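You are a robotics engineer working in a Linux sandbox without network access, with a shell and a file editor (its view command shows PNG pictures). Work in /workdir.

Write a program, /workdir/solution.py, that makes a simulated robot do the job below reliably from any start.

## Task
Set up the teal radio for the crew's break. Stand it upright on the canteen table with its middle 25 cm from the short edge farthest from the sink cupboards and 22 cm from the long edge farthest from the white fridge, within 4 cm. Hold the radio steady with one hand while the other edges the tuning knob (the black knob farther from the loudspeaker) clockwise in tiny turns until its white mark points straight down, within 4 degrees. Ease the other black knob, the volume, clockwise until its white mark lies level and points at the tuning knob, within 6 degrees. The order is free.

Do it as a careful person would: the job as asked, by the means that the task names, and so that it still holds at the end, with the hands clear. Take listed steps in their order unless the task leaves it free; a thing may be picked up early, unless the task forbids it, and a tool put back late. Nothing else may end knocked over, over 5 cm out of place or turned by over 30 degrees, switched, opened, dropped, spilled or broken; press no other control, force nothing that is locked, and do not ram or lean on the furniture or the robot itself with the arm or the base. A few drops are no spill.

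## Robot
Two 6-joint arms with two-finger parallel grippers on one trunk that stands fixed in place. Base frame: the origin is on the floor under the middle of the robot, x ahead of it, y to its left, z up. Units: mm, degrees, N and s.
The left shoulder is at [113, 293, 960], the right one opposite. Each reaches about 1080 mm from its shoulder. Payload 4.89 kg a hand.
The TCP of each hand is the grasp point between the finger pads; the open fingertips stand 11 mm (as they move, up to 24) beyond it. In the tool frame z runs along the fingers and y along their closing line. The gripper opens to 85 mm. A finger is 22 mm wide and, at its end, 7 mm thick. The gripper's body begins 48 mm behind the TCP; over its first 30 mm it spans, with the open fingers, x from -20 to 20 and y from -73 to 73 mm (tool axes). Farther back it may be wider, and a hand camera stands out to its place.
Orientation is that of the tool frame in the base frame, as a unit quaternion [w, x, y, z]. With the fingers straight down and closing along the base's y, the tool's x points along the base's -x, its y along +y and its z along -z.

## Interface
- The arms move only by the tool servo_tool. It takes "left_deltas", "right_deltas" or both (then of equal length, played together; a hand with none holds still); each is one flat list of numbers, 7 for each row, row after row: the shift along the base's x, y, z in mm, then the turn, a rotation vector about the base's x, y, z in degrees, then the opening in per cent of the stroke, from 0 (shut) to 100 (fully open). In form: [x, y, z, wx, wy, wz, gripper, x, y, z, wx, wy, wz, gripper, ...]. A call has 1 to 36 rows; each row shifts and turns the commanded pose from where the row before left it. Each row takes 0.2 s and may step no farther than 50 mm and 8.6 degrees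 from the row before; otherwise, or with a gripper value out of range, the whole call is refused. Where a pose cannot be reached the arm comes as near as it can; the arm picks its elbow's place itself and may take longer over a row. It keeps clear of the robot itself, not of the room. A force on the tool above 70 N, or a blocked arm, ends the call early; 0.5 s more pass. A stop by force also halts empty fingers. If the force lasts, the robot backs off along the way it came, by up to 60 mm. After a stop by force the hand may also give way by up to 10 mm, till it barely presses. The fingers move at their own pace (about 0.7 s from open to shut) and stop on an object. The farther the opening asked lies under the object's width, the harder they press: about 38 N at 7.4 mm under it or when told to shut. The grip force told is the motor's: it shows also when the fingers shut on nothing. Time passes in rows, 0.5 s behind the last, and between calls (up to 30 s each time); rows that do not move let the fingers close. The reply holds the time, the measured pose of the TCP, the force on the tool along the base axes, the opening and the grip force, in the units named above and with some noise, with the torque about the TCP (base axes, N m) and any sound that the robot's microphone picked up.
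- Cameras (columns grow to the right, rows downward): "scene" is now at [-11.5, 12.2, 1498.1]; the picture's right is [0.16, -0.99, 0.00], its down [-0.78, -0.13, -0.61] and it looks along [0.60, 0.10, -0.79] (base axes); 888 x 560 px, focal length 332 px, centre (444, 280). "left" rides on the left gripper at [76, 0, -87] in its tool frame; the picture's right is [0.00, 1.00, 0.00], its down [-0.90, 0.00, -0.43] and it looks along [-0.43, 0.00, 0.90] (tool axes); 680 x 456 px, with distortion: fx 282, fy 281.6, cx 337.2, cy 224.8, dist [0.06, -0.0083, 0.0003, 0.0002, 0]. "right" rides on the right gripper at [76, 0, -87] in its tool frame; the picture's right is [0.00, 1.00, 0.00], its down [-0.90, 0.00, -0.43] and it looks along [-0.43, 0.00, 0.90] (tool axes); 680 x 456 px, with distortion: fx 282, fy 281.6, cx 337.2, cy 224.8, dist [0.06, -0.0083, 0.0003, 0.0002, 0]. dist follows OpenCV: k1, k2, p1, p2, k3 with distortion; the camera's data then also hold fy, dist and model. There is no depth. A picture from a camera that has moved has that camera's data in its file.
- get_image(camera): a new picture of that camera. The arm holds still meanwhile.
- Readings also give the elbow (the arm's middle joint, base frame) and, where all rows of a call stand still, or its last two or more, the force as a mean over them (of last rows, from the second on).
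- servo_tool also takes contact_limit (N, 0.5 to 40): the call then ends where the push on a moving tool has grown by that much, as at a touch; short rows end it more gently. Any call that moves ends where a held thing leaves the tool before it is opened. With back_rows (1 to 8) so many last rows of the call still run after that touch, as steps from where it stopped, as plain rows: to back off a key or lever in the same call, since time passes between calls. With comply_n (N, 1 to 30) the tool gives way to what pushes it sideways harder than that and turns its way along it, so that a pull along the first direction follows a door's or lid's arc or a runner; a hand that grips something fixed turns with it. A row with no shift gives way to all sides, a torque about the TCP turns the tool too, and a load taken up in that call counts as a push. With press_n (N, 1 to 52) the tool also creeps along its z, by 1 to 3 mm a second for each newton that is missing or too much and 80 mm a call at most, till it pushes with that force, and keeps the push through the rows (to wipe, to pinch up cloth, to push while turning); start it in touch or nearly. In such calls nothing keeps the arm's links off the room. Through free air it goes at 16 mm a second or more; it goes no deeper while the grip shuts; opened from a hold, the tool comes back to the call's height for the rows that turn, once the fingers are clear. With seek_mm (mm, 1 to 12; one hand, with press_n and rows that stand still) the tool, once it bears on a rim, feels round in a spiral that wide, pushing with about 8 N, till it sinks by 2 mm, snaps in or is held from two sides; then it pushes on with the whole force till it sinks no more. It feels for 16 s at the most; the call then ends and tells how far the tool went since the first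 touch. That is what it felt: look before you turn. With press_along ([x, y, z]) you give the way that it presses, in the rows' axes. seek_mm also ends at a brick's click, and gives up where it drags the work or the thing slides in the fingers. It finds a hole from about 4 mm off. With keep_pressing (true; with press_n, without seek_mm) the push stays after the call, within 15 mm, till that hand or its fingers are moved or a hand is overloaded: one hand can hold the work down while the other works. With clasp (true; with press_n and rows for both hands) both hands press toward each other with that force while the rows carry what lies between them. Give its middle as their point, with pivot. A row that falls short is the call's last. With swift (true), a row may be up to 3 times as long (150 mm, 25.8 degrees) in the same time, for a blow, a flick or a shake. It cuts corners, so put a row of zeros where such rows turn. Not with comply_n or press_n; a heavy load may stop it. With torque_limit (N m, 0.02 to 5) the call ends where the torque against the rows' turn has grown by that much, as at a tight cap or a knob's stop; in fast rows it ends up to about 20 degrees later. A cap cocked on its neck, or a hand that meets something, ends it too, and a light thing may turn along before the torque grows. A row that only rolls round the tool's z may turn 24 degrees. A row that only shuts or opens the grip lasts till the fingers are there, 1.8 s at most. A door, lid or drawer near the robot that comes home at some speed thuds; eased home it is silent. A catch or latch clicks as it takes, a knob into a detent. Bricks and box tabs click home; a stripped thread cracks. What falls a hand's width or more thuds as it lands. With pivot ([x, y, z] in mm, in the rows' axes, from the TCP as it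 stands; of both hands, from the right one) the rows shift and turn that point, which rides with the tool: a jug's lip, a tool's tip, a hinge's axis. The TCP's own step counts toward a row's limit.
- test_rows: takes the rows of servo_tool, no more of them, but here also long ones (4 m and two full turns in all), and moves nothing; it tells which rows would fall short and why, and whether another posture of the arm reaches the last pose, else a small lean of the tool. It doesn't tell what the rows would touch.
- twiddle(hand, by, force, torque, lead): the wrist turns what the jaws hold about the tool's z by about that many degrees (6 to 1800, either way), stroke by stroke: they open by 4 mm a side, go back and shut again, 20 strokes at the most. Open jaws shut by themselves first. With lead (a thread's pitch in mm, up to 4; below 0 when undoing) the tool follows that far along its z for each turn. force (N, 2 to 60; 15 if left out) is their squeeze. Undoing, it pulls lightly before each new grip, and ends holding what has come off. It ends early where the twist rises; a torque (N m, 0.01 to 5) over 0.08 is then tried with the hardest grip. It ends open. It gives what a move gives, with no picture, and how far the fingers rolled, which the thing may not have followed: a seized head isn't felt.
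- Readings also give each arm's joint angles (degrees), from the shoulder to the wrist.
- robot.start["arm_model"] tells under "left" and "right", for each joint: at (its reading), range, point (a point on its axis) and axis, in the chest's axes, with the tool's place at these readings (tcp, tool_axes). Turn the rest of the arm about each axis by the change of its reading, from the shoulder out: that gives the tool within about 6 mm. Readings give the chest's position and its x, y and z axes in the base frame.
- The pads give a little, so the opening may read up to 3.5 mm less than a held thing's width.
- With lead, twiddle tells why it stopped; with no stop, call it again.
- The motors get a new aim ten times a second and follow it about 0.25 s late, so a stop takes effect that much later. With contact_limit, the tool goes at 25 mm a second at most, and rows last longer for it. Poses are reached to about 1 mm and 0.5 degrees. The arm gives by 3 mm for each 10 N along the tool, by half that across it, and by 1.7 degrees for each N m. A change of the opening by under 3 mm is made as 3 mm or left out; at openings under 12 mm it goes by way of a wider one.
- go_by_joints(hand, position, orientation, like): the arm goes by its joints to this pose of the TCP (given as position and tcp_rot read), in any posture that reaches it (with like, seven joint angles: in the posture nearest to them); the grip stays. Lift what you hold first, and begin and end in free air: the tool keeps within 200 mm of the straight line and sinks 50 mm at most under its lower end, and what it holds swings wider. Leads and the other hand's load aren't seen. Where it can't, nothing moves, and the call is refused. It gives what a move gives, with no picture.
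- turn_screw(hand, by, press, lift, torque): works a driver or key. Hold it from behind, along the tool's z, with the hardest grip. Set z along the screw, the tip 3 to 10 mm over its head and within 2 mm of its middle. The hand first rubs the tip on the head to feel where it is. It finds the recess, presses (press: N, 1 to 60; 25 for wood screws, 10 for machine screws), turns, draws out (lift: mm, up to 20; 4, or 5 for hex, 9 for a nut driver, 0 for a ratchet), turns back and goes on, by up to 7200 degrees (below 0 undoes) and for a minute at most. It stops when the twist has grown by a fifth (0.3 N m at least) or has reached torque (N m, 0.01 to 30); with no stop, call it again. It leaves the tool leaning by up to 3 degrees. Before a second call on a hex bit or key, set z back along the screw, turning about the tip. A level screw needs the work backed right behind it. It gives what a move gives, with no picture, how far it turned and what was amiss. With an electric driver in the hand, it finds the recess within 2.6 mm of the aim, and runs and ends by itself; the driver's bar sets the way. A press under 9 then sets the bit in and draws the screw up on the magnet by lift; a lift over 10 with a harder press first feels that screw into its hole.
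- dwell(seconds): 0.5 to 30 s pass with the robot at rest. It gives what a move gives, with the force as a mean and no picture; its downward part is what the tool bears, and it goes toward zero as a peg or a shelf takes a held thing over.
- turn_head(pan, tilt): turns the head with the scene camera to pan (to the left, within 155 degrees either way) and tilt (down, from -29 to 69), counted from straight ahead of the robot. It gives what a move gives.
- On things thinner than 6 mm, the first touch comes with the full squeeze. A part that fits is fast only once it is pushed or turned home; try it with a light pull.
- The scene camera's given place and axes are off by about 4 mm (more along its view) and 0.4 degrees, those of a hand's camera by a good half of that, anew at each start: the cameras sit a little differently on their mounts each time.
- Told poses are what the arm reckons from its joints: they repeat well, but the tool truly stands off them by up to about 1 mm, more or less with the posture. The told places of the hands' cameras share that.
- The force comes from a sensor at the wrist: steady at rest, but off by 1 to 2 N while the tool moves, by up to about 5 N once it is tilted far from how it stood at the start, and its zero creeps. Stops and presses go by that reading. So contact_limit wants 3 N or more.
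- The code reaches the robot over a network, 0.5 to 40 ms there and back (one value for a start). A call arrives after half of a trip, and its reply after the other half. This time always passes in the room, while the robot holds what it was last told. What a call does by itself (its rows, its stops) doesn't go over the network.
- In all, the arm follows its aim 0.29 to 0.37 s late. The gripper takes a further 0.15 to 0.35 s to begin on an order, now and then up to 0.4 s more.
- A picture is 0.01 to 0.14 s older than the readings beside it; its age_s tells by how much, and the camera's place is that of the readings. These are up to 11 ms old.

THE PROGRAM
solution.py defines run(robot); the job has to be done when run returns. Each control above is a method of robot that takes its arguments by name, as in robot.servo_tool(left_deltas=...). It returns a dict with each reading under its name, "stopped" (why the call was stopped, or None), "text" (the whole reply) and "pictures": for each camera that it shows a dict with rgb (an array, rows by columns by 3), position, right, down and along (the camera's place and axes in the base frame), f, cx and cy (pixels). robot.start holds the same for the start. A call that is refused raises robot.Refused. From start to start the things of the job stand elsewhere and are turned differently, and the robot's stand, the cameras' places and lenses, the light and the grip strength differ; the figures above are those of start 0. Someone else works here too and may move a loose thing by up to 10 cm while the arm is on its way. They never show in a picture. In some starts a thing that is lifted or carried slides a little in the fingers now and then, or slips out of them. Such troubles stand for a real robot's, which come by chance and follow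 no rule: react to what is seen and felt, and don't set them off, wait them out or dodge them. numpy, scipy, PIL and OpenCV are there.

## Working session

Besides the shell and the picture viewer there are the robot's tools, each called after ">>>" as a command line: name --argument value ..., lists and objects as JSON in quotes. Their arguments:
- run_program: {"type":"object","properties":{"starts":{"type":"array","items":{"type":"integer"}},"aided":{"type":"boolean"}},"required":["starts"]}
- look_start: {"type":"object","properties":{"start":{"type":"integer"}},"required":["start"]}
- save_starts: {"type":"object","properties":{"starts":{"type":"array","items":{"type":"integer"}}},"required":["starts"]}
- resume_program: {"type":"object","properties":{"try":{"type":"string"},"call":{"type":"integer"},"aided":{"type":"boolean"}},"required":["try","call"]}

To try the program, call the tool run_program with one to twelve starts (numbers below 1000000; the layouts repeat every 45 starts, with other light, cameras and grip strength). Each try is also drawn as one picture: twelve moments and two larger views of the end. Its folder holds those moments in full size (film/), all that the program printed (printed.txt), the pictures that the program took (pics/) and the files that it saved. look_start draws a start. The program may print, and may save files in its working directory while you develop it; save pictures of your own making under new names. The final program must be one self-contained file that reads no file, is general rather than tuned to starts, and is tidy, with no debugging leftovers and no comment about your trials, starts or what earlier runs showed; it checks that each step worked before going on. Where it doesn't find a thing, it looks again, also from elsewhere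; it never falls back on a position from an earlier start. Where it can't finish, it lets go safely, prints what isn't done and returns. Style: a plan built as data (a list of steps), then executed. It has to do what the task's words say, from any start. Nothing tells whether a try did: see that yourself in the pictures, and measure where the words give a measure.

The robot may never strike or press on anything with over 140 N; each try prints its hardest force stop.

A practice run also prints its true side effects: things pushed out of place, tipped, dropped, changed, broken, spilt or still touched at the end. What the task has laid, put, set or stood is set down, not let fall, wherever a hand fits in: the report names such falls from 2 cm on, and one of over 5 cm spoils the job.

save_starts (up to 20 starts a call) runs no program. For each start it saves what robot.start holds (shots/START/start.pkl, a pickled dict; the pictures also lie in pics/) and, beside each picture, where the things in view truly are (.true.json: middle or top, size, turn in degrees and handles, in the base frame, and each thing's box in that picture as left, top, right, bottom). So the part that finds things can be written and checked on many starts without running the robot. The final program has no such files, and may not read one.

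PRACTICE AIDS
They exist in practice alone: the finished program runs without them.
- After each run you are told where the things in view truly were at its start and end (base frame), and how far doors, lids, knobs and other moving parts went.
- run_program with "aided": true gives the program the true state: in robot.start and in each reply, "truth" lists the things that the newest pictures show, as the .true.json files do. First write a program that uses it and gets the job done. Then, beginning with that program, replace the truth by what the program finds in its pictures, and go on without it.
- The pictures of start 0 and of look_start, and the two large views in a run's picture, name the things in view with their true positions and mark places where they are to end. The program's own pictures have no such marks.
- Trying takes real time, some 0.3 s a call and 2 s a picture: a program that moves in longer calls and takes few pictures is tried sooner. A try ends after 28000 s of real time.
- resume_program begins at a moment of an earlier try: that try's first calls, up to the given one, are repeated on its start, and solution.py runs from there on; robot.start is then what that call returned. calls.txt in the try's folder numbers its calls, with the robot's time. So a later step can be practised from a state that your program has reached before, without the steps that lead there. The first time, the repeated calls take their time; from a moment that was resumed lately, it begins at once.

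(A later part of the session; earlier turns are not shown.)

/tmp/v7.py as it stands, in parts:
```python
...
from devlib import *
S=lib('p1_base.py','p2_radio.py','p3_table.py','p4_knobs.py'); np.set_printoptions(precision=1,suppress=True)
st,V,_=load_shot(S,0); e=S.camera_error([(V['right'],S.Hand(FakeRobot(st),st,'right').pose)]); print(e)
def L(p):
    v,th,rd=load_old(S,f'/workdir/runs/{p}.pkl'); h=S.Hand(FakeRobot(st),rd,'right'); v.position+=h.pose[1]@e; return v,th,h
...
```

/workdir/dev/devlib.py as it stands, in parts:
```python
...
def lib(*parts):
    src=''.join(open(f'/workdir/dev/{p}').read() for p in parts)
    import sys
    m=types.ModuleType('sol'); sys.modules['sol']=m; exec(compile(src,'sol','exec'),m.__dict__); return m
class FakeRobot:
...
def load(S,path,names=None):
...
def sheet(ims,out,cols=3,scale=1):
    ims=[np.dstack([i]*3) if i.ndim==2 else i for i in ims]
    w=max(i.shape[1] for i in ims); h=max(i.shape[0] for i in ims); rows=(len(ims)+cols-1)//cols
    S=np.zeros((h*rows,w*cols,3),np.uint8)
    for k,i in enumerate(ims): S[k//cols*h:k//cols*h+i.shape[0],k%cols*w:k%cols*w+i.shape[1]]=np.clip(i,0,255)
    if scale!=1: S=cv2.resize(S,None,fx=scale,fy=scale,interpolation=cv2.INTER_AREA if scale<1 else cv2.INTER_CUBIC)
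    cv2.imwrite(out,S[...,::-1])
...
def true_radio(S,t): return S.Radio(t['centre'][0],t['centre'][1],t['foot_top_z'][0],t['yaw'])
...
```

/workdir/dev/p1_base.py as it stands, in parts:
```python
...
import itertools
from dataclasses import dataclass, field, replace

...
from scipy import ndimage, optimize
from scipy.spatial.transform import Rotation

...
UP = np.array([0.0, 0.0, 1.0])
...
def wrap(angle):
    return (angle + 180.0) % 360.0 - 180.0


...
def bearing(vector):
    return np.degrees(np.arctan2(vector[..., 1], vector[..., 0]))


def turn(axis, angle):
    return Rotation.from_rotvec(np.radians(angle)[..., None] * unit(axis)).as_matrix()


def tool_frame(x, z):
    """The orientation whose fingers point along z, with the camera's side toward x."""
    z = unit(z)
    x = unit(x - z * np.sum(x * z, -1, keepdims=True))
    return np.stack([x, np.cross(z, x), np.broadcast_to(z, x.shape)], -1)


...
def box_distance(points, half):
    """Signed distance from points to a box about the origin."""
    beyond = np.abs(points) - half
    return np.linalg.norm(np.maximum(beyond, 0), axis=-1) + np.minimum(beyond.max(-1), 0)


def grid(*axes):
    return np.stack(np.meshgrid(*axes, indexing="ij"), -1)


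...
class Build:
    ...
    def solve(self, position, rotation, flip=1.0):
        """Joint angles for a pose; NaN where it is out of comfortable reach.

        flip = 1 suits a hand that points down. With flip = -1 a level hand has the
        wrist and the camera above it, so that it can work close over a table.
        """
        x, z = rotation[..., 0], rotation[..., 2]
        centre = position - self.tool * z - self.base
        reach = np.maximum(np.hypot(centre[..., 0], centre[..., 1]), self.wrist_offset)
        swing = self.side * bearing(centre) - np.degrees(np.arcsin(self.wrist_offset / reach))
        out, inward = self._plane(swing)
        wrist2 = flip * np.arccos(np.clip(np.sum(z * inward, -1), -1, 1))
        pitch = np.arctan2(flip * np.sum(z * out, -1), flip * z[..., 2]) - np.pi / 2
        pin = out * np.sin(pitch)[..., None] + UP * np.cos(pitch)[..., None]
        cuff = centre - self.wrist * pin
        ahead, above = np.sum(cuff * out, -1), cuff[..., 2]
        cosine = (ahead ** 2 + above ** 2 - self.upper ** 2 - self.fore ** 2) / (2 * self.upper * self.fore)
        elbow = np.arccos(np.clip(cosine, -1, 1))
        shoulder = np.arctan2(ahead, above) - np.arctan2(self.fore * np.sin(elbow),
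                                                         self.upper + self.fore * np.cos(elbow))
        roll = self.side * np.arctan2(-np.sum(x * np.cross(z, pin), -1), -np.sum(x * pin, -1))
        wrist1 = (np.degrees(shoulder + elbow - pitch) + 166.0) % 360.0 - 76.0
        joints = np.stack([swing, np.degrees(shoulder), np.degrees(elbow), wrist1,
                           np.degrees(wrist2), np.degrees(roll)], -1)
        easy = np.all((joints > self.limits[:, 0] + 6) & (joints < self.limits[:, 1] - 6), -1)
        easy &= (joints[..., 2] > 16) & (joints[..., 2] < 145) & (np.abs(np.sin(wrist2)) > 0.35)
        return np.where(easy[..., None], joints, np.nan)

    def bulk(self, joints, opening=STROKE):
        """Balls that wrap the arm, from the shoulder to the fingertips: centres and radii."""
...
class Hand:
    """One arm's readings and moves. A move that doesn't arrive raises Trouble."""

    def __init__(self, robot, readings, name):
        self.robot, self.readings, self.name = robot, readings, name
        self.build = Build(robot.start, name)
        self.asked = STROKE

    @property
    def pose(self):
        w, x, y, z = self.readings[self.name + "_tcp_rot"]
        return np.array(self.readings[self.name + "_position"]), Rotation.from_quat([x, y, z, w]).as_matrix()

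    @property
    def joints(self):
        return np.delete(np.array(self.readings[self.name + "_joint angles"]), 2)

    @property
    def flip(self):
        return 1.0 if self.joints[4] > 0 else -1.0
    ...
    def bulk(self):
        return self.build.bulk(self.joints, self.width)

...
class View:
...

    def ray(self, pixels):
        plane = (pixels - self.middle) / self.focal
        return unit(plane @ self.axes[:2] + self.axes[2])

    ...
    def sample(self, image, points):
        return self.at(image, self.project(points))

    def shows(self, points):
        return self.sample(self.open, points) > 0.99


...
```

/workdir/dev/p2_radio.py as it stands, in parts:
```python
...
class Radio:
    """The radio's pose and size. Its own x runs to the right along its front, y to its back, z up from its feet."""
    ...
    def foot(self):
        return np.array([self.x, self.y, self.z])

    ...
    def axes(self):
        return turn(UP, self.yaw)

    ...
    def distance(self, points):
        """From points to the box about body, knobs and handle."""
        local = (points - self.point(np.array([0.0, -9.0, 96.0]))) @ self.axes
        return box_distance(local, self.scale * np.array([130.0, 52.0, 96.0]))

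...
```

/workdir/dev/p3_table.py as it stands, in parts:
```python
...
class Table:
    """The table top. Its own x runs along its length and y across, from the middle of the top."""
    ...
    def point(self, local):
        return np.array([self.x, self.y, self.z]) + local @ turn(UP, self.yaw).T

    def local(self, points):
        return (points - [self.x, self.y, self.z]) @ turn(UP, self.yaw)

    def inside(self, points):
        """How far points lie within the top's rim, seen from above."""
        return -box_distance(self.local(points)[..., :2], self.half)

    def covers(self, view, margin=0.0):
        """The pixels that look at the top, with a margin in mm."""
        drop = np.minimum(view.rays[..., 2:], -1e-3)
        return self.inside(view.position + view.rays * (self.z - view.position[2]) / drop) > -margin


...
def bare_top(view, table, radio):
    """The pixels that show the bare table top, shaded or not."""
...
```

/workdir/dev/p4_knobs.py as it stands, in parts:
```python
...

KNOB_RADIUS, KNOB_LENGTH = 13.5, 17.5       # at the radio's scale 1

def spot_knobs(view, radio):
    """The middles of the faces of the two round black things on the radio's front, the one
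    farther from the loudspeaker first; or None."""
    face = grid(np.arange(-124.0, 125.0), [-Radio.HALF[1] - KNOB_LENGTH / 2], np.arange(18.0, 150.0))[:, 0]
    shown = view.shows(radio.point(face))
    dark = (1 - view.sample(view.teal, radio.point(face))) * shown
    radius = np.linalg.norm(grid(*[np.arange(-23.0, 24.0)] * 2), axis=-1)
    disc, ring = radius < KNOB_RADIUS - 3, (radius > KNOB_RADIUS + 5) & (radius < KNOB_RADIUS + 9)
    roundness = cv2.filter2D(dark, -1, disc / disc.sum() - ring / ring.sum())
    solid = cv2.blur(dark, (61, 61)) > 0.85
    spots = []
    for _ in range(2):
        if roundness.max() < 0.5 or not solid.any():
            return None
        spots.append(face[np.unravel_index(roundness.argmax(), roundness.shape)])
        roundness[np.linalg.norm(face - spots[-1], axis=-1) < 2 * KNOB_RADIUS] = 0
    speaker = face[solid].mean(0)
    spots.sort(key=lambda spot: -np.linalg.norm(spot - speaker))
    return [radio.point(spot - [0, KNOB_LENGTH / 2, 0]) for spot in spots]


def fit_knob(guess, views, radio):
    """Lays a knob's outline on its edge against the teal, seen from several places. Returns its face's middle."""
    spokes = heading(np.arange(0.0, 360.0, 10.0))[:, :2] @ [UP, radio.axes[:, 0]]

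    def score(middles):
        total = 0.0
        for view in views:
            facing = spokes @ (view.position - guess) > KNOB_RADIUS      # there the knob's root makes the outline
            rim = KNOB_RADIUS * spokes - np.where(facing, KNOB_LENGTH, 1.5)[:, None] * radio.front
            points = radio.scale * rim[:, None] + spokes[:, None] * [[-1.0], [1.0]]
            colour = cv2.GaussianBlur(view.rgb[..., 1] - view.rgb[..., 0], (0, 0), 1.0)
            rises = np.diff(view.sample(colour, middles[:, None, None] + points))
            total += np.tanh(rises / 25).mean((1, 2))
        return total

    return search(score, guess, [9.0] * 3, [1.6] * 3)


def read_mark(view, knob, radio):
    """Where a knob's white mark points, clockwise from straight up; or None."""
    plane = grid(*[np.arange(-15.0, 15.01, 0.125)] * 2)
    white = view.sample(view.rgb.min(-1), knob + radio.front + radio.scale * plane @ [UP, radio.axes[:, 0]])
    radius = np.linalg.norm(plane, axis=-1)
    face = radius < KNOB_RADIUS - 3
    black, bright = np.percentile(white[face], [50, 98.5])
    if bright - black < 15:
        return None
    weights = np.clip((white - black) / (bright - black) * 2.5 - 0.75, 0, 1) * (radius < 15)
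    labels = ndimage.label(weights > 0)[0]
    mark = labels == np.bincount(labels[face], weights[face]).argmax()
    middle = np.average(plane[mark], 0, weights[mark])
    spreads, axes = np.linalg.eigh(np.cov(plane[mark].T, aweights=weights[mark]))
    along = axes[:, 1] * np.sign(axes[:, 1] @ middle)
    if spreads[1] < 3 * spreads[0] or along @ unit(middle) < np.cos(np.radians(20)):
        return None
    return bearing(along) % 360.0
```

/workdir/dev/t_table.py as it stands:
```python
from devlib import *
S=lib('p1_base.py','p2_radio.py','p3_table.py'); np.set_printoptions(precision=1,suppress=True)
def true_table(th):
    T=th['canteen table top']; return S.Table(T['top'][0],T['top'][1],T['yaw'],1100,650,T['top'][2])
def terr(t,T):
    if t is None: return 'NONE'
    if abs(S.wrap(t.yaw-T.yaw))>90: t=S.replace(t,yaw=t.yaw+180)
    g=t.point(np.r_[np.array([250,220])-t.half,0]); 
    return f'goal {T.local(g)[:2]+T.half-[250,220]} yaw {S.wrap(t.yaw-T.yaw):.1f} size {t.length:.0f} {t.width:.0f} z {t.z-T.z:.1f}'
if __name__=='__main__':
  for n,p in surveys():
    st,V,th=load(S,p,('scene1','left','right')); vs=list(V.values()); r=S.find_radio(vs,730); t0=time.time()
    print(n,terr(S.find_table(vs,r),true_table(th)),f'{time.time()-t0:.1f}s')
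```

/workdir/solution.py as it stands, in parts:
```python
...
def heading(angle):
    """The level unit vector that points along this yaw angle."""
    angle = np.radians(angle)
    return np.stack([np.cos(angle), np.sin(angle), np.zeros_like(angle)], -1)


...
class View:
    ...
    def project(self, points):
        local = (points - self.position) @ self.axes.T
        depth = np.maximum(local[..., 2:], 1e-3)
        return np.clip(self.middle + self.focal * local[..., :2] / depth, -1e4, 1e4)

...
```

```bash
cd /workdir/dev && tail -n 24 /workdir/runs/006_start0/solution.py; tail -n 12 /workdir/runs/006_start0/printed.txt | cut -c1-260; cat >> /tmp/v7.py <<'E'
ims=[]
for n in ('005_start0/k0','005_start0/k1','005_start0/k2','006_start0/tun_60','006_start0/vol_60','006_start0/shut','006_start0/vol_in','006_start0/tun_in'):
    v,th,h=L(n); r=true_radio(S,th['radio']); piv=[np.array(th[f'radio {n} knob']['pivot']) for n in ('tuning','volume')]
    c=v.project((piv[0]+piv[1])/2+9*r.front); k=300/np.linalg.norm(v.project(piv[0])-v.project(piv[1])); M=np.array([[k,0,350-k*c[0]],[0,k,150-k*c[1]]])
    im=cv2.warpAffine(np.clip(v.rgb*2,0,255).astype(np.uint8),M,(700,300),flags=cv2.INTER_CUBIC)
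    sp=S.heading(np.arange(0,360,10.))[:,:2]@[S.UP,r.axes[:,0]]
    for p in piv:
        for d,col in ((0,(255,0,0)),(17.5,(255,255,0))):
            for q in v.project(p+13.5*sp+d*r.front): cv2.circle(im,tuple((M@np.r_[q,1]).round().astype(int).tolist()),1,col,-1)
    ims.append(im)
sheet(ims,'/tmp/a.png',2)
E
python3 /tmp/v7.py >/dev/null
```

```text
        return rep
def truth(rep,name):
    t=rep['truth']
    t=t['things'] if isinstance(t,dict) else t
    for x in t:
        if x['name']==name: return x
def run(robot):
    b=Bot(robot); b.grip={'left':0,'right':60}; b.show=('right',)
    rep=b.pic('right','a'); 
    for name,steps in (('radio tuning knob',(5,5,5,3,2,1,10)),('radio volume knob',(25,))):
        k=truth(rep,name); ax=unit(k['axis']); piv=np.array(k['pivot']); R=frame(UP,ax)
        b.move('right',piv-ax*60,R,grip=45); b.pic('right',name[6:9]+'_60')
        b.move('right',piv-ax*28,R,mm=5,contact_limit=5); b.pic('right',name[6:9]+'_in')
        b.note(robot.dwell(seconds=0.5),'dwell')
        for i,st in enumerate(steps):
            b.move('right',grip=29); rep=b.pic('right',name[6:9]+f'_g{i}'); print('gripped',truth(rep,name)['now'],truth(rep,'radio')['centre'],b.last['left_wrist_force'])
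            b.move('right',rv=ax*st,deg=1.5); rep=b.pic('right',name[6:9]+f'_t{i}'); print('turned',st,truth(rep,name)['now'])
            b.move('right',grip=42)
            b.move('right',piv-ax*28,R); rep=b.pic('right',name[6:9]+f'_o{i}'); print('opened',truth(rep,name)['now'])
        b.move('right',piv-ax*60,R); rep=b.pic('right',name[6:9]+'_out')
    b.move('right',piv-ax*60+np.cross(UP,ax)*-23,R,grip=0); b.pic('right','shut')
    b.move('right',piv-ax*60+np.cross(UP,ax)*-23,R,grip=100); b.pic('right','open')
    b.move('right',grip=0)
    b.move('right',piv-ax*20+np.cross(UP,ax)*-23+UP*22,R,mm=3,contact_limit=4); print((b.pose('right')[0]-piv)@ax)
opened 65.0
40 move right stopped None pics []
    right [644.1, 56.9, 786.8] [-0.258, 0.659, 0.259, 0.657] F [1.0, 0.7, 5.6] T [-0.53, 0.53, 0.08] 35.6 0.1 [22.4, 49.0, 0.0, 104.6, 63.4, -69.5, -0.1]
41 move right stopped None pics []
    right [659.4, 40.3, 786.8] [-0.259, 0.655, 0.262, 0.66] F [-0.7, 0.6, 4.9] T [-0.47, 0.46, -0.08] 0.0 30.6 [19.8, 49.4, 0.0, 104.2, 63.8, -66.7, -0.2]
42 move right stopped None pics []
    right [660.6, 40.6, 787.1] [-0.261, 0.659, 0.259, 0.656] F [-0.1, 0.9, 5.9] T [-0.57, 0.57, -0.04] 84.8 0.0 [19.8, 49.2, 0.0, 103.9, 62.9, -66.6, 0.2]
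43 move right stopped None pics []
    right [660.5, 40.8, 786.7] [-0.26, 0.66, 0.257, 0.656] F [0.0, 0.8, 5.4] T [-0.52, 0.51, -0.02] 0.0 30.8 [20.0, 49.2, 0.0, 103.9, 62.9, -67.1, 0.2]
44 move right stopped stopped in row 16 (right hand): the force on the tool changed by as much as was asked; the commanded pose now lies on the row's line, as far along as the tool got pics []
    right [686.9, 65.9, 808.2] [-0.258, 0.658, 0.258, 0.659] F [0.0, 0.8, 5.0] T [-0.48, 0.47, -0.03] 0.0 30.4 [21.5, 49.4, 0.0, 97.7, 57.3, -68.7, 0.1]
-22.684371056834443
```

View /tmp/a.png

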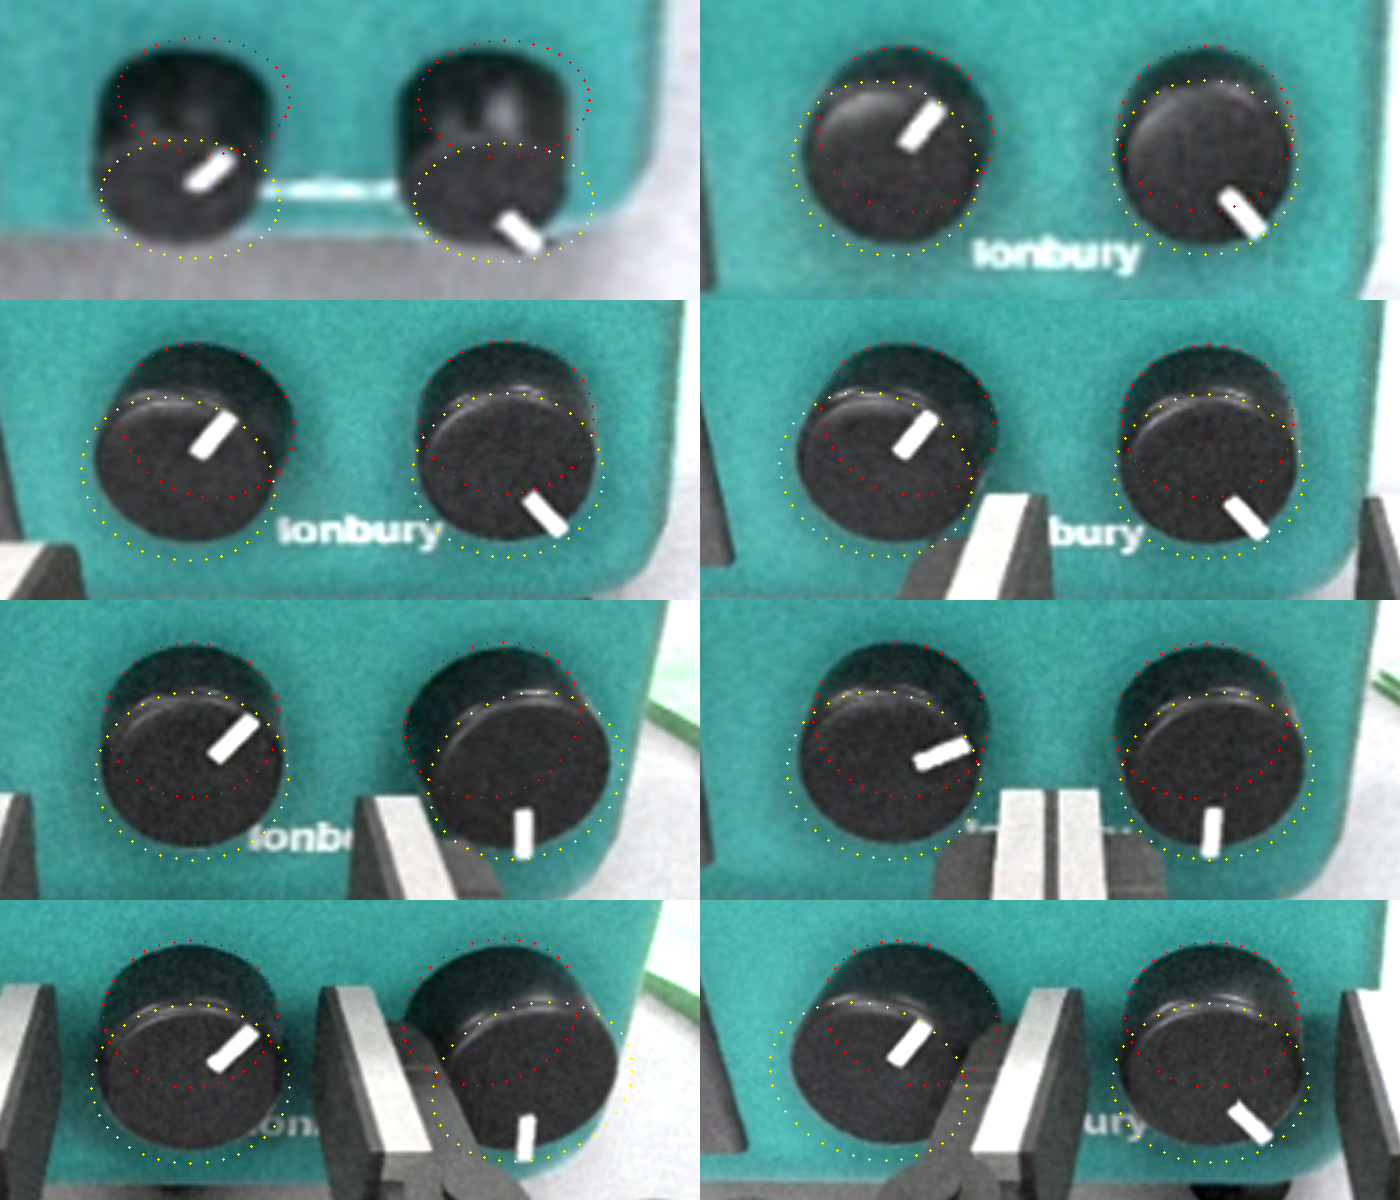

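```bash
cd /workdir/dev && tail -n 38 /workdir/runs/006_start0/printed.txt | head -27 | sed -E 's/\[-0\.2[0-9]+, [^]]*\]//' | cut -c1-150;  head -n 8 /workdir/runs/006_start0/printed.txt | cut -c1-150
```

```text
29 move right stopped None pics []
    right [698.1, 43.7, 787.0] [-0.315, 0.677, 0.2, 0.634] F [-0.4, 1.0, 5.9] T [-0.54, 0.53, -0.12] 26.8 18.2 [18.8, 51.6, 0.0, 97.9, 59.6, -66.0, 10
turned 10 171.2
30 move right stopped None pics []
    right [698.3, 43.7, 786.8] [-0.315, 0.677, 0.2, 0.634] F [0.0, 1.2, 5.4] T [-0.52, 0.51, -0.08] 35.6 0.0 [18.8, 51.6, 0.0, 97.8, 59.6, -66.0, 10.1
31 move right stopped None pics []
    right [698.8, 43.6, 787.8]  F [0.5, 1.0, 5.6] T [-0.54, 0.52, 0.0] 35.6 0.0 [18.6, 51.4, 0.0, 97.6, 58.8, -65.3, -0.1]
opened 171.3
32 move right stopped None pics []
    right [674.7, 22.1, 786.4]  F [0.2, 1.1, 4.7] T [-0.44, 0.43, -0.04] 35.6 0.0 [17.4, 49.5, 0.0, 103.7, 63.4, -64.6, -0.1]
33 move right stopped None pics []
    right [644.3, 57.4, 786.8]  F [0.3, 0.3, 5.4] T [-0.51, 0.51, 0.06] 38.8 0.0 [22.4, 49.1, 0.0, 104.6, 63.9, -69.5, -0.1]
34 move right stopped None pics []
    right [667.5, 79.4, 787.0]  F [0.2, 0.5, 5.3] T [-0.51, 0.5, 0.02] 38.4 0.2 [23.7, 51.1, 0.0, 98.6, 59.4, -70.8, 0.0]
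35 dwell stopped None pics []
    right [667.7, 79.3, 787.1]  F [0.0, 0.7, 5.5] T [-0.53, 0.52, -0.03] 38.4 0.0 [23.7, 51.1, 0.0, 98.6, 59.4, -70.8, 0.0]
36 move right stopped None pics []
    right [667.0, 78.7, 786.8]  F [-0.3, 0.3, 6.4] T [-0.52, 0.53, -0.05] 27.2 19.0 [23.7, 51.1, 0.0, 98.7, 59.5, -71.0, 0.0]
gripped 39.9 [683.0, 165.0, 827.0] [-0.5, 0.9, -8.4]
37 move right stopped None pics []
    right [666.9, 78.9, 786.9] [-0.395, 0.7, 0.109, 0.585] F [0.3, -0.5, 4.8] T [-0.44, 0.42, 0.07] 27.2 18.6 [23.7, 51.1, 0.0, 98.7, 59.7, -70.8, 25.
turned 25 64.9
38 move right stopped None pics []
    right [667.1, 78.9, 786.6] [-0.395, 0.7, 0.109, 0.585] F [0.3, 0.4, 4.7] T [-0.45, 0.44, 0.04] 35.6 0.1 [23.6, 51.2, 0.0, 98.7, 59.7, -70.8, 25.2]
39 move right stopped None pics []
    right [667.5, 79.1, 788.0]  F [0.2, 0.2, 5.0] T [-0.47, 0.47, 0.04] 35.6 0.3 [23.7, 51.1, 0.0, 98.7, 60.0, -70.8, 0.4]
opened 65.0
1 move right stopped None pics []
    right [674.7, 22.5, 787.4] [-0.255, 0.659, 0.26, 0.658] F [1.1, 1.0, 5.5] T [-0.52, 0.51, 0.06] 38.4 0.0 [17.5, 49.3, 0.0, 103.6, 62.7, -64.9, -0.
2 move right stopped None pics []
    right [698.7, 43.6, 786.4] [-0.262, 0.657, 0.26, 0.657] F [-0.3, 0.7, 5.6] T [-0.55, 0.52, -0.03] 38.0 0.0 [18.7, 51.7, 0.0, 97.7, 59.5, -65.5, 0.
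3 dwell stopped None pics []
    right [698.6, 43.6, 786.4] [-0.261, 0.657, 0.26, 0.658] F [-0.1, 0.7, 5.6] T [-0.56, 0.53, -0.02] 38.0 0.0 [18.7, 51.7, 0.0, 97.7, 59.5, -65.5, 0.
4 move right stopped None pics []
    right [698.8, 43.6, 786.3] [-0.262, 0.657, 0.259, 0.658] F [-0.7, 0.6, 6.3] T [-0.53, 0.52, -0.05] 27.2 18.5 [18.7, 51.7, 0.0, 97.7, 59.5, -65.5, 
```

```bash
cd /workdir/dev && python3 - <<'E'
s=open('p4_knobs.py').read()
s=s.replace("""            rim = KNOB_RADIUS * spokes - np.where(facing, KNOB_LENGTH, 1.5)[:, None] * radio.front
""","""            rim = np.where(facing[:, None], KNOB_RADIUS * spokes - KNOB_LENGTH * radio.front, FACE_RADIUS * spokes)
""").replace("KNOB_RADIUS, KNOB_LENGTH = 13.5, 17.5 ","KNOB_RADIUS, FACE_RADIUS, KNOB_LENGTH = 13.5, 12.2, 16.5 ")
s=s.replace("""    disc, ring = radius < KNOB_RADIUS - 3, (radius > KNOB_RADIUS + 5) & (radius < KNOB_RADIUS + 9)
    roundness = cv2.filter2D(dark, -1, disc / disc.sum() - ring / ring.sum())
""","""    disc, ring = radius < KNOB_RADIUS - 1, (radius > KNOB_RADIUS + 3) & (radius < KNOB_RADIUS + 8)
    ring[10:-10] = False                       # above and below, a knob's length blurs its outline
    roundness = cv2.filter2D(dark, -1, disc / disc.sum() - 1.5 * ring / ring.sum())
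""").replace("np.arange(18.0, 150.0)","np.arange(25.0, 145.0)")
open('p4_knobs.py','w').write(s)
E
cat > /tmp/v8.py <<'E'
exec(open('/tmp/v7.py').read().split('for names in')[0])
sets=[[L(n) for n in ns] for ns in (['005_start0/k1','005_start0/k2'],['006_start0/tun_60','006_start0/vol_60'],['006_start0/tun_60','006_start0/vol_60','005_start0/k1'])]
th=sets[1][0][1]; r=true_radio(S,th['radio']); loc=lambda p:(p-r.foot)@r.axes
for n in ('005_start0/k0','005_start0/k1','005_start0/k2','005_start0/k3','006_start0/tun_60','006_start0/vol_60','006_start0/open','006_start0/shut'):
    k=S.spot_knobs(L(n)[0],r); print(n,k and [loc(x) for x in k])
K=k
for S.KNOB_RADIUS,S.FACE_RADIUS,S.KNOB_LENGTH in ((13.5,12.2,16.5),(13.5,12.6,15.5),(13.3,12.5,16),(13.5,12,17.5)):
    print(S.KNOB_RADIUS,S.FACE_RADIUS,S.KNOB_LENGTH,*[loc(S.fit_knob(k,[x[0] for x in s],r))+[0,S.KNOB_LENGTH,0] for s in sets for k in K])
E
python3 /tmp/v8.py
```

```text
[-2.  -0.8  3.6]
005_start0/k0 None
005_start0/k1 [array([ 52. , -59.5,  55. ]), array([-124. ,  -59.5,  144. ])]
005_start0/k2 [array([ 99. , -59.5,  55. ]), array([ 51. , -59.5,  55. ])]
005_start0/k3 [array([100. , -59.5,  54. ]), array([ 49. , -59.5,  56. ])]
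006_start0/tun_60 [array([100. , -59.5,  55. ]), array([ 51. , -59.5,  54. ])]
006_start0/vol_60 [array([124. , -59.5,  25. ]), array([ 53. , -59.5,  53. ])]
006_start0/open [array([ 98. , -59.5,  54. ]), array([ 51. , -59.5,  54. ])]
006_start0/shut [array([ 98. , -59.5,  53. ]), array([ 51. , -59.5,  54. ])]
13.5 12.2 16.5 [ 99.2 -42.   55.2] [ 51.9 -41.3  55.3] [ 99.1 -42.1  55.5] [ 52.3 -42.7  56.2] [ 99.3 -41.6  55. ] [ 52.1 -42.3  55.9]
13.5 12.6 15.5 [ 99.1 -41.7  55. ] [ 52.  -41.9  55.5] [ 99.1 -42.5  55.6] [ 52.3 -42.6  56. ] [ 99.2 -42.1  55.2] [ 52.2 -42.6  55.9]
13.3 12.5 16 [ 99.1 -42.   55.5] [ 52.2 -42.1  55.7] [ 99.3 -41.9  55.5] [ 52.3 -42.6  56.2] [ 99.1 -42.   55.5] [ 52.3 -42.3  56. ]
13.5 12 17.5 [ 99.1 -41.   54.9] [ 51.9 -40.7  55.1] [ 99.2 -41.3  55.2] [ 52.2 -41.8  55.9] [ 99.2 -41.3  55. ] [ 52.  -41.2  55.5]
```

```bash
cd /workdir/dev && python3 - <<'E'
s=open('p4_knobs.py').read()
a=s.index("    face = grid(np.arange(-124"); b=s.index("def fit_knob")
s=s[:a]+'''    face = grid(np.arange(-126.0, 127.0), [-Radio.HALF[1] - KNOB_LENGTH / 2], np.arange(22.0, 146.0))[:, 0]
    colour = view.sample(view.colour(), radio.point(face))
    dark = (colour < 0.45 * np.percentile(colour, 85)) & view.shows(radio.point(face))
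    dark = cv2.morphologyEx(dark.astype(np.uint8), cv2.MORPH_OPEN, cv2.getStructuringElement(cv2.MORPH_ELLIPSE, (15, 15)))
    labels, count = ndimage.label(dark)
    patches = sorted((face[labels == i + 1] for i in range(count)), key=len)
    spots = [patch.mean(0) for patch in patches
             if np.all(np.abs(np.ptp(patch, axis=0)[::2] / (2 * KNOB_RADIUS) - [1.05, 1.15]) < [0.3, 0.4])]
    if len(spots) != 2 or len(patches[-1]) < 4000:
        return None
    spots.sort(key=lambda spot: -np.linalg.norm(spot - patches[-1].mean(0)))
    return [radio.point(spot - [0, KNOB_LENGTH / 2, 0]) for spot in spots]


'''+s[b:]
s=s.replace("13.5, 12.2, 16.5","13.5, 12.5, 16.0").replace("""            colour = cv2.GaussianBlur(view.rgb[..., 1] - view.rgb[..., 0], (0, 0), 1.0)
            rises = np.diff(view.sample(colour,""","""            rises = np.diff(view.sample(view.colour(),""").replace("knob + radio.front + radio.scale","knob + 2 * radio.front + radio.scale")
open('p4_knobs.py','w').write(s)
s=open('p1_base.py').read()
s=s.replace('''    def ray(self, pixels):''','''    def colour(self):
        """By how much green outweighs red: high on teal, near zero on black and white alike."""
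        return cv2.GaussianBlur(self.rgb[..., 1] - self.rgb[..., 0], (0, 0), 1.0)

    def ray(self, pixels):''')
open('p1_base.py','w').write(s)
E
python3 /tmp/v8.py | head -9
cat > /tmp/v9.py <<'E'
import sys; sys.path.insert(0,'/workdir/dev')
from t_table import *
for i in range(45):
    th={}
    for c in ('scene','left','right'):
        for t in json.load(open(f'/workdir/shots/{i}/pics/000_{c}.true.json'))['things']: th.setdefault(t['name'],t)
    r=true_radio(S,th['radio']); T=true_table(th); g=T.point(np.r_[np.array([250,220])-T.half,0]); B=np.array([[60,420],[60,-420]])
    b=T.point(np.r_[np.array([100,561])-T.half,50]); gl=T.point(np.r_[np.array([551,580])-T.half,50])
    print(i,f'{T.yaw:.0f}','radio',np.linalg.norm(B-r.foot[:2],axis=1).round(),'goal',np.linalg.norm(B-g[:2],axis=1).round(),'uv',(T.local(r.foot)[:2]+T.half).round(),f'{S.wrap(r.yaw-T.yaw):.0f} bottle {r.distance(b):.0f} glass {r.distance(gl):.0f}')
E
python3 /tmp/v9.py | tr -d '.'
```

```text
[-2.  -0.8  3.6]
005_start0/k0 None
005_start0/k1 [array([ 99.1, -59. ,  54.7]), array([ 52.1, -59. ,  54.9])]
005_start0/k2 [array([ 99.1, -59. ,  55.2]), array([ 52.5, -59. ,  55.8])]
005_start0/k3 [array([ 99.3, -59. ,  54.2]), array([ 48.6, -59. ,  58.9])]
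006_start0/tun_60 [array([ 99.1, -59. ,  54.9]), array([ 51.9, -59. ,  55.7])]
006_start0/vol_60 None
006_start0/open [array([ 99. , -59. ,  54.8]), array([ 51.9, -59. ,  55.1])]
006_start0/shut [array([ 99. , -59. ,  54.9]), array([ 51.8, -59. ,  55.6])]
0 -40 radio [740 955] goal [675 861] uv [285 311] 137 bottle 176 glass 317
1 -51 radio [671 842] goal [703 728] uv [170 333] 48 bottle 162 glass 314
2 -39 radio [688 930] goal [627 833] uv [281 314] 59 bottle 239 glass 239
3 -42 radio [ 840 1096] goal [654 771] uv [314 539] -38 bottle 75 glass 139
4 -39 radio [ 891 1153] goal [659 839] uv [368 518] 126 bottle 161 glass 124
5 -43 radio [ 856 1092] goal [673 786] uv [314 521] -78 bottle 140 glass 201
6 -88 radio [1242  775] goal [967 509] uv [417 468] 94 bottle 267 glass 81
7 -41 radio [563 823] goal [646 768] uv [147 279] -165 bottle 223 glass 360
8 -40 radio [ 758 1046] goal [665 797] uv [248 471] 81 bottle 117 glass 223
9 -40 radio [602 929] goal [645 782] uv [150 373] -146 bottle 123 glass 319
10 -50 radio [781 839] goal [688 708] uv [305 348] -42 bottle 165 glass 294
11 -38 radio [693 949] goal [688 857] uv [221 317] -14 bottle 171 glass 318
12 -39 radio [ 695 1011] goal [662 853] uv [214 382] 34 bottle 169 glass 260
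13 -50 radio [810 996] goal [766 783] uv [192 438] -5 bottle 72 glass 252
14 -41 radio [ 860 1022] goal [711 839] uv [345 388] -177 bottle 163 glass 147
15 -95 radio [974 496] goal [967 397] uv [196 317] -120 bottle 148 glass 305
16 -46 radio [ 812 1018] goal [723 809] uv [250 430] -11 bottle 71 glass 212
17 -45 radio [ 851 1078] goal [679 742] uv [290 553] -122 bottle 105 glass 167
18 -43 radio [689 921] goal [699 797] uv [190 350] -52 bottle 93 glass 383
19 -42 radio [ 857 1096] goal [675 788] uv [317 521] -165 bottle 77 glass 111
20 -44 radio [719 952] goal [668 810] uv [244 362] 51 bottle 194 glass 236
21 50 radio [826 865] goal [998 917] uv [272 400] 111 bottle 102 glass 264
22 -46 radio [676 880] goal [720 788] uv [165 317] -131 bottle 149 glass 330
23 -97 radio [1033  488] goal [982 394] uv [250 314] -115 bottle 182 glass 265
24 -49 radio [701 858] goal [699 724] uv [202 356] 7 bottle 173 glass 280
25 -42 radio [631 915] goal [661 811] uv [176 327] 153 bottle 121 glass 347
26 -44 radio [787 972] goal [687 754] uv [279 436] 10 bottle 114 glass 171
27 -38 radio [576 936] goal [623 826] uv [154 334] -158 bottle 169 glass 330
28 -40 radio [ 854 1107] goal [661 815] uv [338 502] -116 bottle 178 glass 119
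29 -38 radio [605 962] goal [647 829] uv [148 360] -128 bottle 101 glass 323
30 -97 radio [1313  842] goal [997 447] uv [336 610] 5 bottle 109 glass 82
31 -40 radio [752 977] goal [693 849] uv [264 347] -13 bottle 150 glass 267
32 -45 radio [599 854] goal [656 749] uv [153 324] -42 bottle 119 glass 413
33 -39 radio [ 919 1149] goal [659 814] uv [402 532] -99 bottle 242 glass 97
34 -87 radio [970 579] goal [929 449] uv [223 349] -39 bottle 108 glass 343
35 -41 radio [ 880 1128] goal [704 850] uv [316 490] 23 bottle 114 glass 121
36 -45 radio [709 843] goal [691 760] uv [242 304] 178 bottle 192 glass 281
37 -48 radio [ 832 1035] goal [698 720] uv [256 535] 101 bottle 105 glass 237
38 -87 radio [1025  430] goal [931 439] uv [363 195] -100 bottle 320 glass 292
39 -48 radio [721 807] goal [685 704] uv [258 322] 176 bottle 172 glass 260
40 -48 radio [735 901] goal [696 721] uv [225 401] -168 bottle 121 glass 231
41 -5 radio [ 488 1111] goal [404 951] uv [290 375] 132 bottle 135 glass 270
42 46 radio [871 929] goal [1188  997] uv [343 571] -20 bottle 100 glass 72
43 -50 radio [696 826] goal [709 738] uv [204 309] 61 bottle 175 glass 297
44 -91 radio [1066  637] goal [936 406] uv [258 451] 177 bottle 53 glass 177
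```

```bash
cd /workdir/dev && cat >> p3_table.py <<'E'


class Things:
    """The room that the other things on the table take up."""

    CELL, TALLEST = 10.0, 320.0

    def __init__(self, table, sights):
        """sights: views, each with the radio as it stood then. What a camera sees bare top through is free."""
        self.table = table
        reach = table.half + 120
        cells = grid(*(np.arange(-side, side, self.CELL) for side in reach), np.arange(0.0, self.TALLEST + 100, self.CELL))
        self.corner = cells[0, 0, 0]
        taken = cells[..., 2] < self._heights(table.point(cells), sights)[..., None]
        self.field = (ndimage.distance_transform_edt(~taken) - ndimage.distance_transform_edt(taken)) * self.CELL
        if not taken.any():
            self.field[:] = 1e3

    def _heights(self, points, sights):
        free = np.zeros(points.shape[:-1], bool)
        ground = points[:, :, 0]
        bare_votes, thing_votes = np.zeros((2,) + ground.shape[:-1])
        for view, radio in sights:
            bare = view.sample(bare_top(view, self.table, radio), points) > 0.5
            shown = view.sample(view.open & ~radio.covers(view, 8.0), ground) > 0.99
            free |= bare
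            bare_votes += bare[..., 0] + 10.0 * (radio.distance(ground) < 5)
            thing_votes += shown & ~bare[..., 0]
        feet = ndimage.binary_opening((thing_votes > 3 * bare_votes + 1) & (self.table.inside(ground) > 12), np.ones((2, 2)))
        above = ndimage.binary_opening(free, np.ones((1, 1, 6)))
        return feet * np.where(above.any(-1), above.argmax(-1) * self.CELL, self.TALLEST).clip(20, self.TALLEST)

    def distance(self, points):
        cells = np.moveaxis((self.table.local(points) - self.corner) / self.CELL, -1, 0)
        return ndimage.map_coordinates(self.field, cells, order=1, mode="nearest")
E
cat > p5_plan.py <<'E'


# ---------------------------------------------------------------- planning

HANDLE_GRIP = Radio.HANDLE + 3.0 * UP       # the TCP on the handle, in the radio's frame
HANDLE_OPENING = 44.0
HOVER = 170.0                               # how far from the handle a hand stops to look
KNOB_STANDOFF = 75.0                        # the same for the knobs
OVER_THINGS = 330.0                         # from how far above that the knob hand comes down
STROKE_ROLL = 9.0                           # how far the knob hand may roll either way over the table

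# Ways to take the handle, as orientations in the radio's frame: either way round, and leaning
# along or about the bar to reach farther. Leaning costs.
_WAYS = np.array(list(itertools.product((0.0, 180.0), (0.0, -18.0, 18.0, 36.0), (0.0, -12.0, 12.0))))
GRASPS = (turn([1, 0, 0], _WAYS[:, 2]) @ turn(UP, _WAYS[:, 0]) @ tool_frame(np.array([1.0, 0, 0]), -UP)
          @ turn([0, 1, 0], _WAYS[:, 1]))
GRASP_COSTS = np.abs(_WAYS[:, 1]) / 90 + np.abs(_WAYS[:, 2]) / 40


@dataclass
class Carry:
    """A way to move the radio: the hand, its grasp, and the radio's stations as rows of (x, y, yaw)."""
    cost: float
    hand: Hand
    grasp: np.ndarray
    stations: np.ndarray


@dataclass
class Bench:
    """Where the radio stands while one hand holds it and the other turns its knobs."""
    cost: float
    radio: Radio
    holder: Hand
    turner: Hand


def crowding(gap, wanted=40.0):
    """A cost that is 0 for the wanted gap or more and 1 for none."""
    return np.maximum(1 - gap / wanted, 0) ** 2


def gap_between(first, second):
    """The least gap between each pose of one arm's balls and any pose of the other's."""
    (centres, radii), (others, other_radii) = first, second
    distances = distance.cdist(centres.reshape(-1, 3), others.reshape(-1, 3))
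    gaps = (distances.reshape(len(distances), -1, len(other_radii)) - other_radii).min((1, 2))
    return (gaps.reshape(centres.shape[:-1]) - radii).min(-1)


def track_through(stations, count=8):
    legs = [np.linspace(stations[..., i, :], stations[..., i + 1, :], count, endpoint=False, axis=-2)
            for i in range(stations.shape[-2] - 1)]
    return np.concatenate(legs + [stations[..., -1:, :]], -2)


def handle_poses(radio, track, grasp):
    """The tool's poses that hold the radio along a track of (x, y, yaw)."""
    positions = np.concatenate([track[..., :2], np.full_like(track[..., 2:], radio.point(HANDLE_GRIP)[2])], -1)
    return positions, turn(UP, track[..., 2]) @ grasp


def best_grasp(hand, radio, track, things, other=None):
    """The cheapest grasp with which a hand can come, take the radio along a track and leave: cost and grasp."""
    positions, rotations = handle_poses(radio, np.vstack([track[[0, 0]], track, track[[-1, -1]]]), GRASPS[:, None])
    back = np.concatenate([[HOVER, HOVER / 2], np.zeros(len(track)), [HOVER / 2, HOVER]])
    joints = hand.build.solve(positions + 10 * UP - back[:, None] * rotations[..., 2], rotations)
    able = np.flatnonzero(np.isfinite(joints).all((1, 2)))
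    if not len(able):
        return np.inf, None
    joints = joints[able]
    centres, radii = hand.build.bulk(joints, HANDLE_OPENING)
    roll = np.abs(np.unwrap(joints[..., 5], period=360.0)).max(1)
    costs = GRASP_COSTS[able] + 3 * crowding((things.distance(centres) - radii).min((1, 2)))
    costs += roll / 2000 + 10 * (roll > hand.build.limits[5, 1] - 10) + crowding(joints[..., 2].min(1), 40.0)
    if other is not None:
        costs += 3 * crowding(gap_between((centres[:, 2], radii), other))
    return costs.min(), GRASPS[able[costs.argmin()]]


def plan_carry(hands, radio, target, things):
    """The cheapest way to slide the radio, just off the table, past the other things to a pose; or None."""
    table = things.table
    spots = table.point(grid(*(np.arange(90 - half, half - 89, 40.0) for half in table.half), [0.0])).reshape(-1, 3)
    spots = spots[np.linalg.norm(spots - (radio.foot + target.foot) / 2, axis=1) < 330]
    first, last = [radio.x, radio.y, radio.yaw], [target.x, target.y, radio.yaw + wrap(target.yaw - radio.yaw)]
    routes = np.array([[first, [x, y, first[2]], third, last] for x, y, _ in [target.foot, radio.foot, *spots]
                       for third in ([x, y, last[2]], [*last[:2], first[2]])])
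    tracks = track_through(routes)
    rims = radio.scale * Radio.RIM @ np.swapaxes(turn(UP, tracks[..., 2]), -1, -2)
    rims += np.concatenate([tracks[..., :2], np.full_like(tracks[..., 2:], radio.z + 10)], -1)[..., None, :]
    gaps = things.distance(rims).min(-1)
    steps = np.linalg.norm(np.diff(rims, axis=1), axis=-1).mean(-1)
    costs = np.sum(steps * (0.1 + crowding(gaps[:, 1:])), 1) / 150
    costs += 4 * np.maximum(crowding(gaps.min(1), 25.0) - crowding(gaps[:, 0], 25.0), 0)
    best = Carry(WORST_COST, None, None, None)
    for hand in hands:
        able = np.isfinite(hand.build.solve(*handle_poses(radio, tracks[:, ::4], GRASPS[:, None, None]))).all((2, 3)).any(0)
        for i in np.flatnonzero(able)[np.argsort(costs[able])][:60]:
            if costs[i] < best.cost - 0.05:
                cost, grasp = best_grasp(hand, radio, tracks[i], things)
                best = min(best, Carry(costs[i] + cost, hand, grasp, routes[i]), key=lambda carry: carry.cost)
    return best if best.hand else None


def knob_hand_poses(radio):
    """Poses that span the knob hand's work: above, before and at the knobs, rolled either way."""
    level = tool_frame(UP, -radio.front)
    offsets = [[0, -KNOB_STANDOFF, OVER_THINGS], [0, -KNOB_STANDOFF, OVER_THINGS / 2],
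               [-30, -KNOB_STANDOFF, 0], [30, -KNOB_STANDOFF, 0], [-30, -10, 0], [30, -10, 0]]
    return radio.point(Radio.KNOBS + offsets), level @ turn(UP, STROKE_ROLL * np.array([0, 0, 0, 0, -1, 1]))


def rate_bench(holder, turner, radio, things):
    """What it costs to work on the radio in this pose, and the holder's grasp."""
    joints = turner.build.solve(*knob_hand_poses(radio), flip=-1.0)
    if not np.isfinite(joints).all():
        return np.inf, None
    centres, radii = turner.build.bulk(joints)
    cost, grasp = best_grasp(holder, radio, np.array([[radio.x, radio.y, radio.yaw]]), things, (centres, radii))
    cost += 3 * crowding((things.distance(centres) - radii).min()) + ((joints[-1, 4] + 90) / 70) ** 2
    cost += crowding(joints[:, 2].min(), 40.0) + crowding(150 - joints[:, 2].max(), 15.0)
    return cost + 3 * crowding(things.distance(radio.point(Radio.RIM)).min(), 30.0), grasp


def plan_bench(hands, radio, goal, things):
    """The best place to work on the knobs: the goal if both hands can work there, else another spot; or None."""
    table = things.table
    spots = table.point(grid(*(np.arange(140 - half, half - 139, 40.0) for half in table.half), [0.0])).reshape(-1, 3)
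    for places, worst in (([goal], WORST_COST / 2), (spots, WORST_COST)):
        benches = []
        for place, (holder, turner) in itertools.product(places, itertools.permutations(hands)):
            if np.linalg.norm((place - holder.build.base)[:2]) < 1000:
                for skew in np.arange(-45.0, 46.0, 15.0 if len(places) > 1 else 5.0):
                    pose = replace(radio, x=place[0], y=place[1], yaw=bearing(turner.build.base - place) + 90 + skew)
                    benches.append(Bench(rate_bench(holder, turner, pose, things)[0], pose, holder, turner))
        best = Bench(np.inf, None, None, None)
        for bench in sorted(benches, key=lambda bench: bench.cost)[:30]:
            carry = bench.cost < min(worst, best.cost - 0.5) and plan_carry(hands, radio, bench.radio, things)
            if carry and bench.cost + carry.cost < best.cost:
                best = replace(bench, cost=bench.cost + carry.cost)
        if best.radio:
            return best
    return None
E
python3 - <<'E'
s=open('/workdir/dev/p1_base.py').read()
s=s.replace("from scipy.spatial.transform","from scipy.spatial import distance\nfrom scipy.spatial.transform").replace("dataclass, field, replace","dataclass, replace")
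s=s.replace("""        x, z = rotation[..., 0], rotation[..., 2]
        centre = position - self.tool * z - self.base
""","""        x, z = rotation[..., 0], rotation[..., 2]
        centre = position - self.tool * z - self.base
""")
open('/workdir/dev/p1_base.py','w').write(s)
s=open('/workdir/dev/p2_radio.py').read()
s=s.replace("""

    @property
    def foot""","""
    RIM = np.vstack([grid(np.linspace(-125, 125, 14), [-43.0, 43.0], [15.0]).reshape(-1, 3),
                     grid([-130.0, 130.0], [-22.0, 0.0, 22.0], [15.0]).reshape(-1, 3),
                     grid(np.linspace(42, 110, 4), [-62.0], [42.0]).reshape(-1, 3)])      # its lowest outer points

    @property
    def foot""",1)
open('/workdir/dev/p2_radio.py','w').write(s)
s=open('/workdir/dev/p5_plan.py').read()
s=s.replace("\n# Ways to take","WORST_COST = 8.0                            # a plan that costs more comes too near something\n\n# Ways to take",1)
open('/workdir/dev/p5_plan.py','w').write(s)
E
cat > t_plan.py <<'E'
import sys
from devlib import *
S=lib('p1_base.py','p2_radio.py','p3_table.py','p4_knobs.py','p5_plan.py'); np.set_printoptions(precision=0,suppress=True)
def true_table(th):
    T=th['canteen table top']; return S.Table(T['top'][0],T['top'][1],T['yaw'],1100,650,T['top'][2])
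ITEMS=[((100,561),(56,30),20,275),((551,580),(36,36),0,95),((498,199),(50,100),10,10),((650,370),(100,100),None,50),((670,120),(70,25),30,15),((850,170),(55,45),0,100)]
class TrueThings(S.Things):
    def _heights(self,points,sights):
        uv=self.table.local(points[:,:,0])+[550,325,0]; H=np.zeros(uv.shape[:2])
        for c,h,yaw,z in ITEMS:
            d=uv-[*c,0]; m=np.linalg.norm(d,axis=-1)<h[0] if yaw is None else S.box_distance((d@S.turn(S.UP,yaw))[...,:2],np.array(h)-15)<15
            H[m]=z
        return H
def way(g): return S._WAYS[np.abs(S.GRASPS-g).sum((1,2)).argmin()]
def setup(i):
    st=pickle.load(open(f'/workdir/shots/{i}/start.pkl','rb')); th={}
    for c in ('scene','left','right'):
        for t in json.load(open(f'/workdir/shots/{i}/pics/000_{c}.true.json'))['things']: th.setdefault(t['name'],t)
    T=true_table(th); return [S.Hand(FakeRobot(st),st,n) for n in ('left','right')],true_radio(S,th['radio']),T,T.point(np.r_[np.array([250,220])-T.half,0]),TrueThings(T,[])
if __name__=='__main__':
  print(S.GRASPS[9]@S.HAND_CAMERA,S._WAYS[9])
  for i in map(int,sys.argv[1:]) if sys.argv[1:] else range(45):
    H,r,T,g,things=setup(i); t0=time.time(); b=S.plan_bench(H,r,g,things); dt=time.time()-t0
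    uv=lambda s:np.r_[T.local(np.r_[s[:2],0])[:2]+T.half,S.wrap(s[2]-T.yaw)]
    if not b: print(i,'NONE',dt); continue
    c=S.plan_carry(H,r,b.radio,things); bc,gr=S.rate_bench(b.holder,b.turner,b.radio,things)
    print(i,f'{bc:.1f} hold {b.holder.name}',way(gr),f'carry {c.cost:.1f} {c.hand.name}',way(c.grasp),*[uv(s) for s in c.stations],f'{dt:.1f}s')
E
python3 t_plan.py | sed 's/\. / /g; s/\.\]/]/g; s/  */ /g'
```

```text
[ 10 0 115] [ 0 36 0]Traceback (most recent call last):
  File "/workdir/dev/t_plan.py", line 23, in <module>
    H,r,T,g,things=setup(i); t0=time.time(); b=S.plan_bench(H,r,g,things); dt=time.time()-t0
                                               ~~~~~~~~~~~~^^^^^^^^^^^^^^
  File "sol", line 979, in plan_bench
  File "sol", line 930, in plan_carry
  File "sol", line 51, in turn
  File "scipy/spatial/transform/_rotation.pyx", line 1280, in scipy.spatial.transform._rotation.Rotation.from_rotvec
ValueError: Expected `rot_vec` to have shape (3,) or (N, 3), got (298, 25, 3)
```

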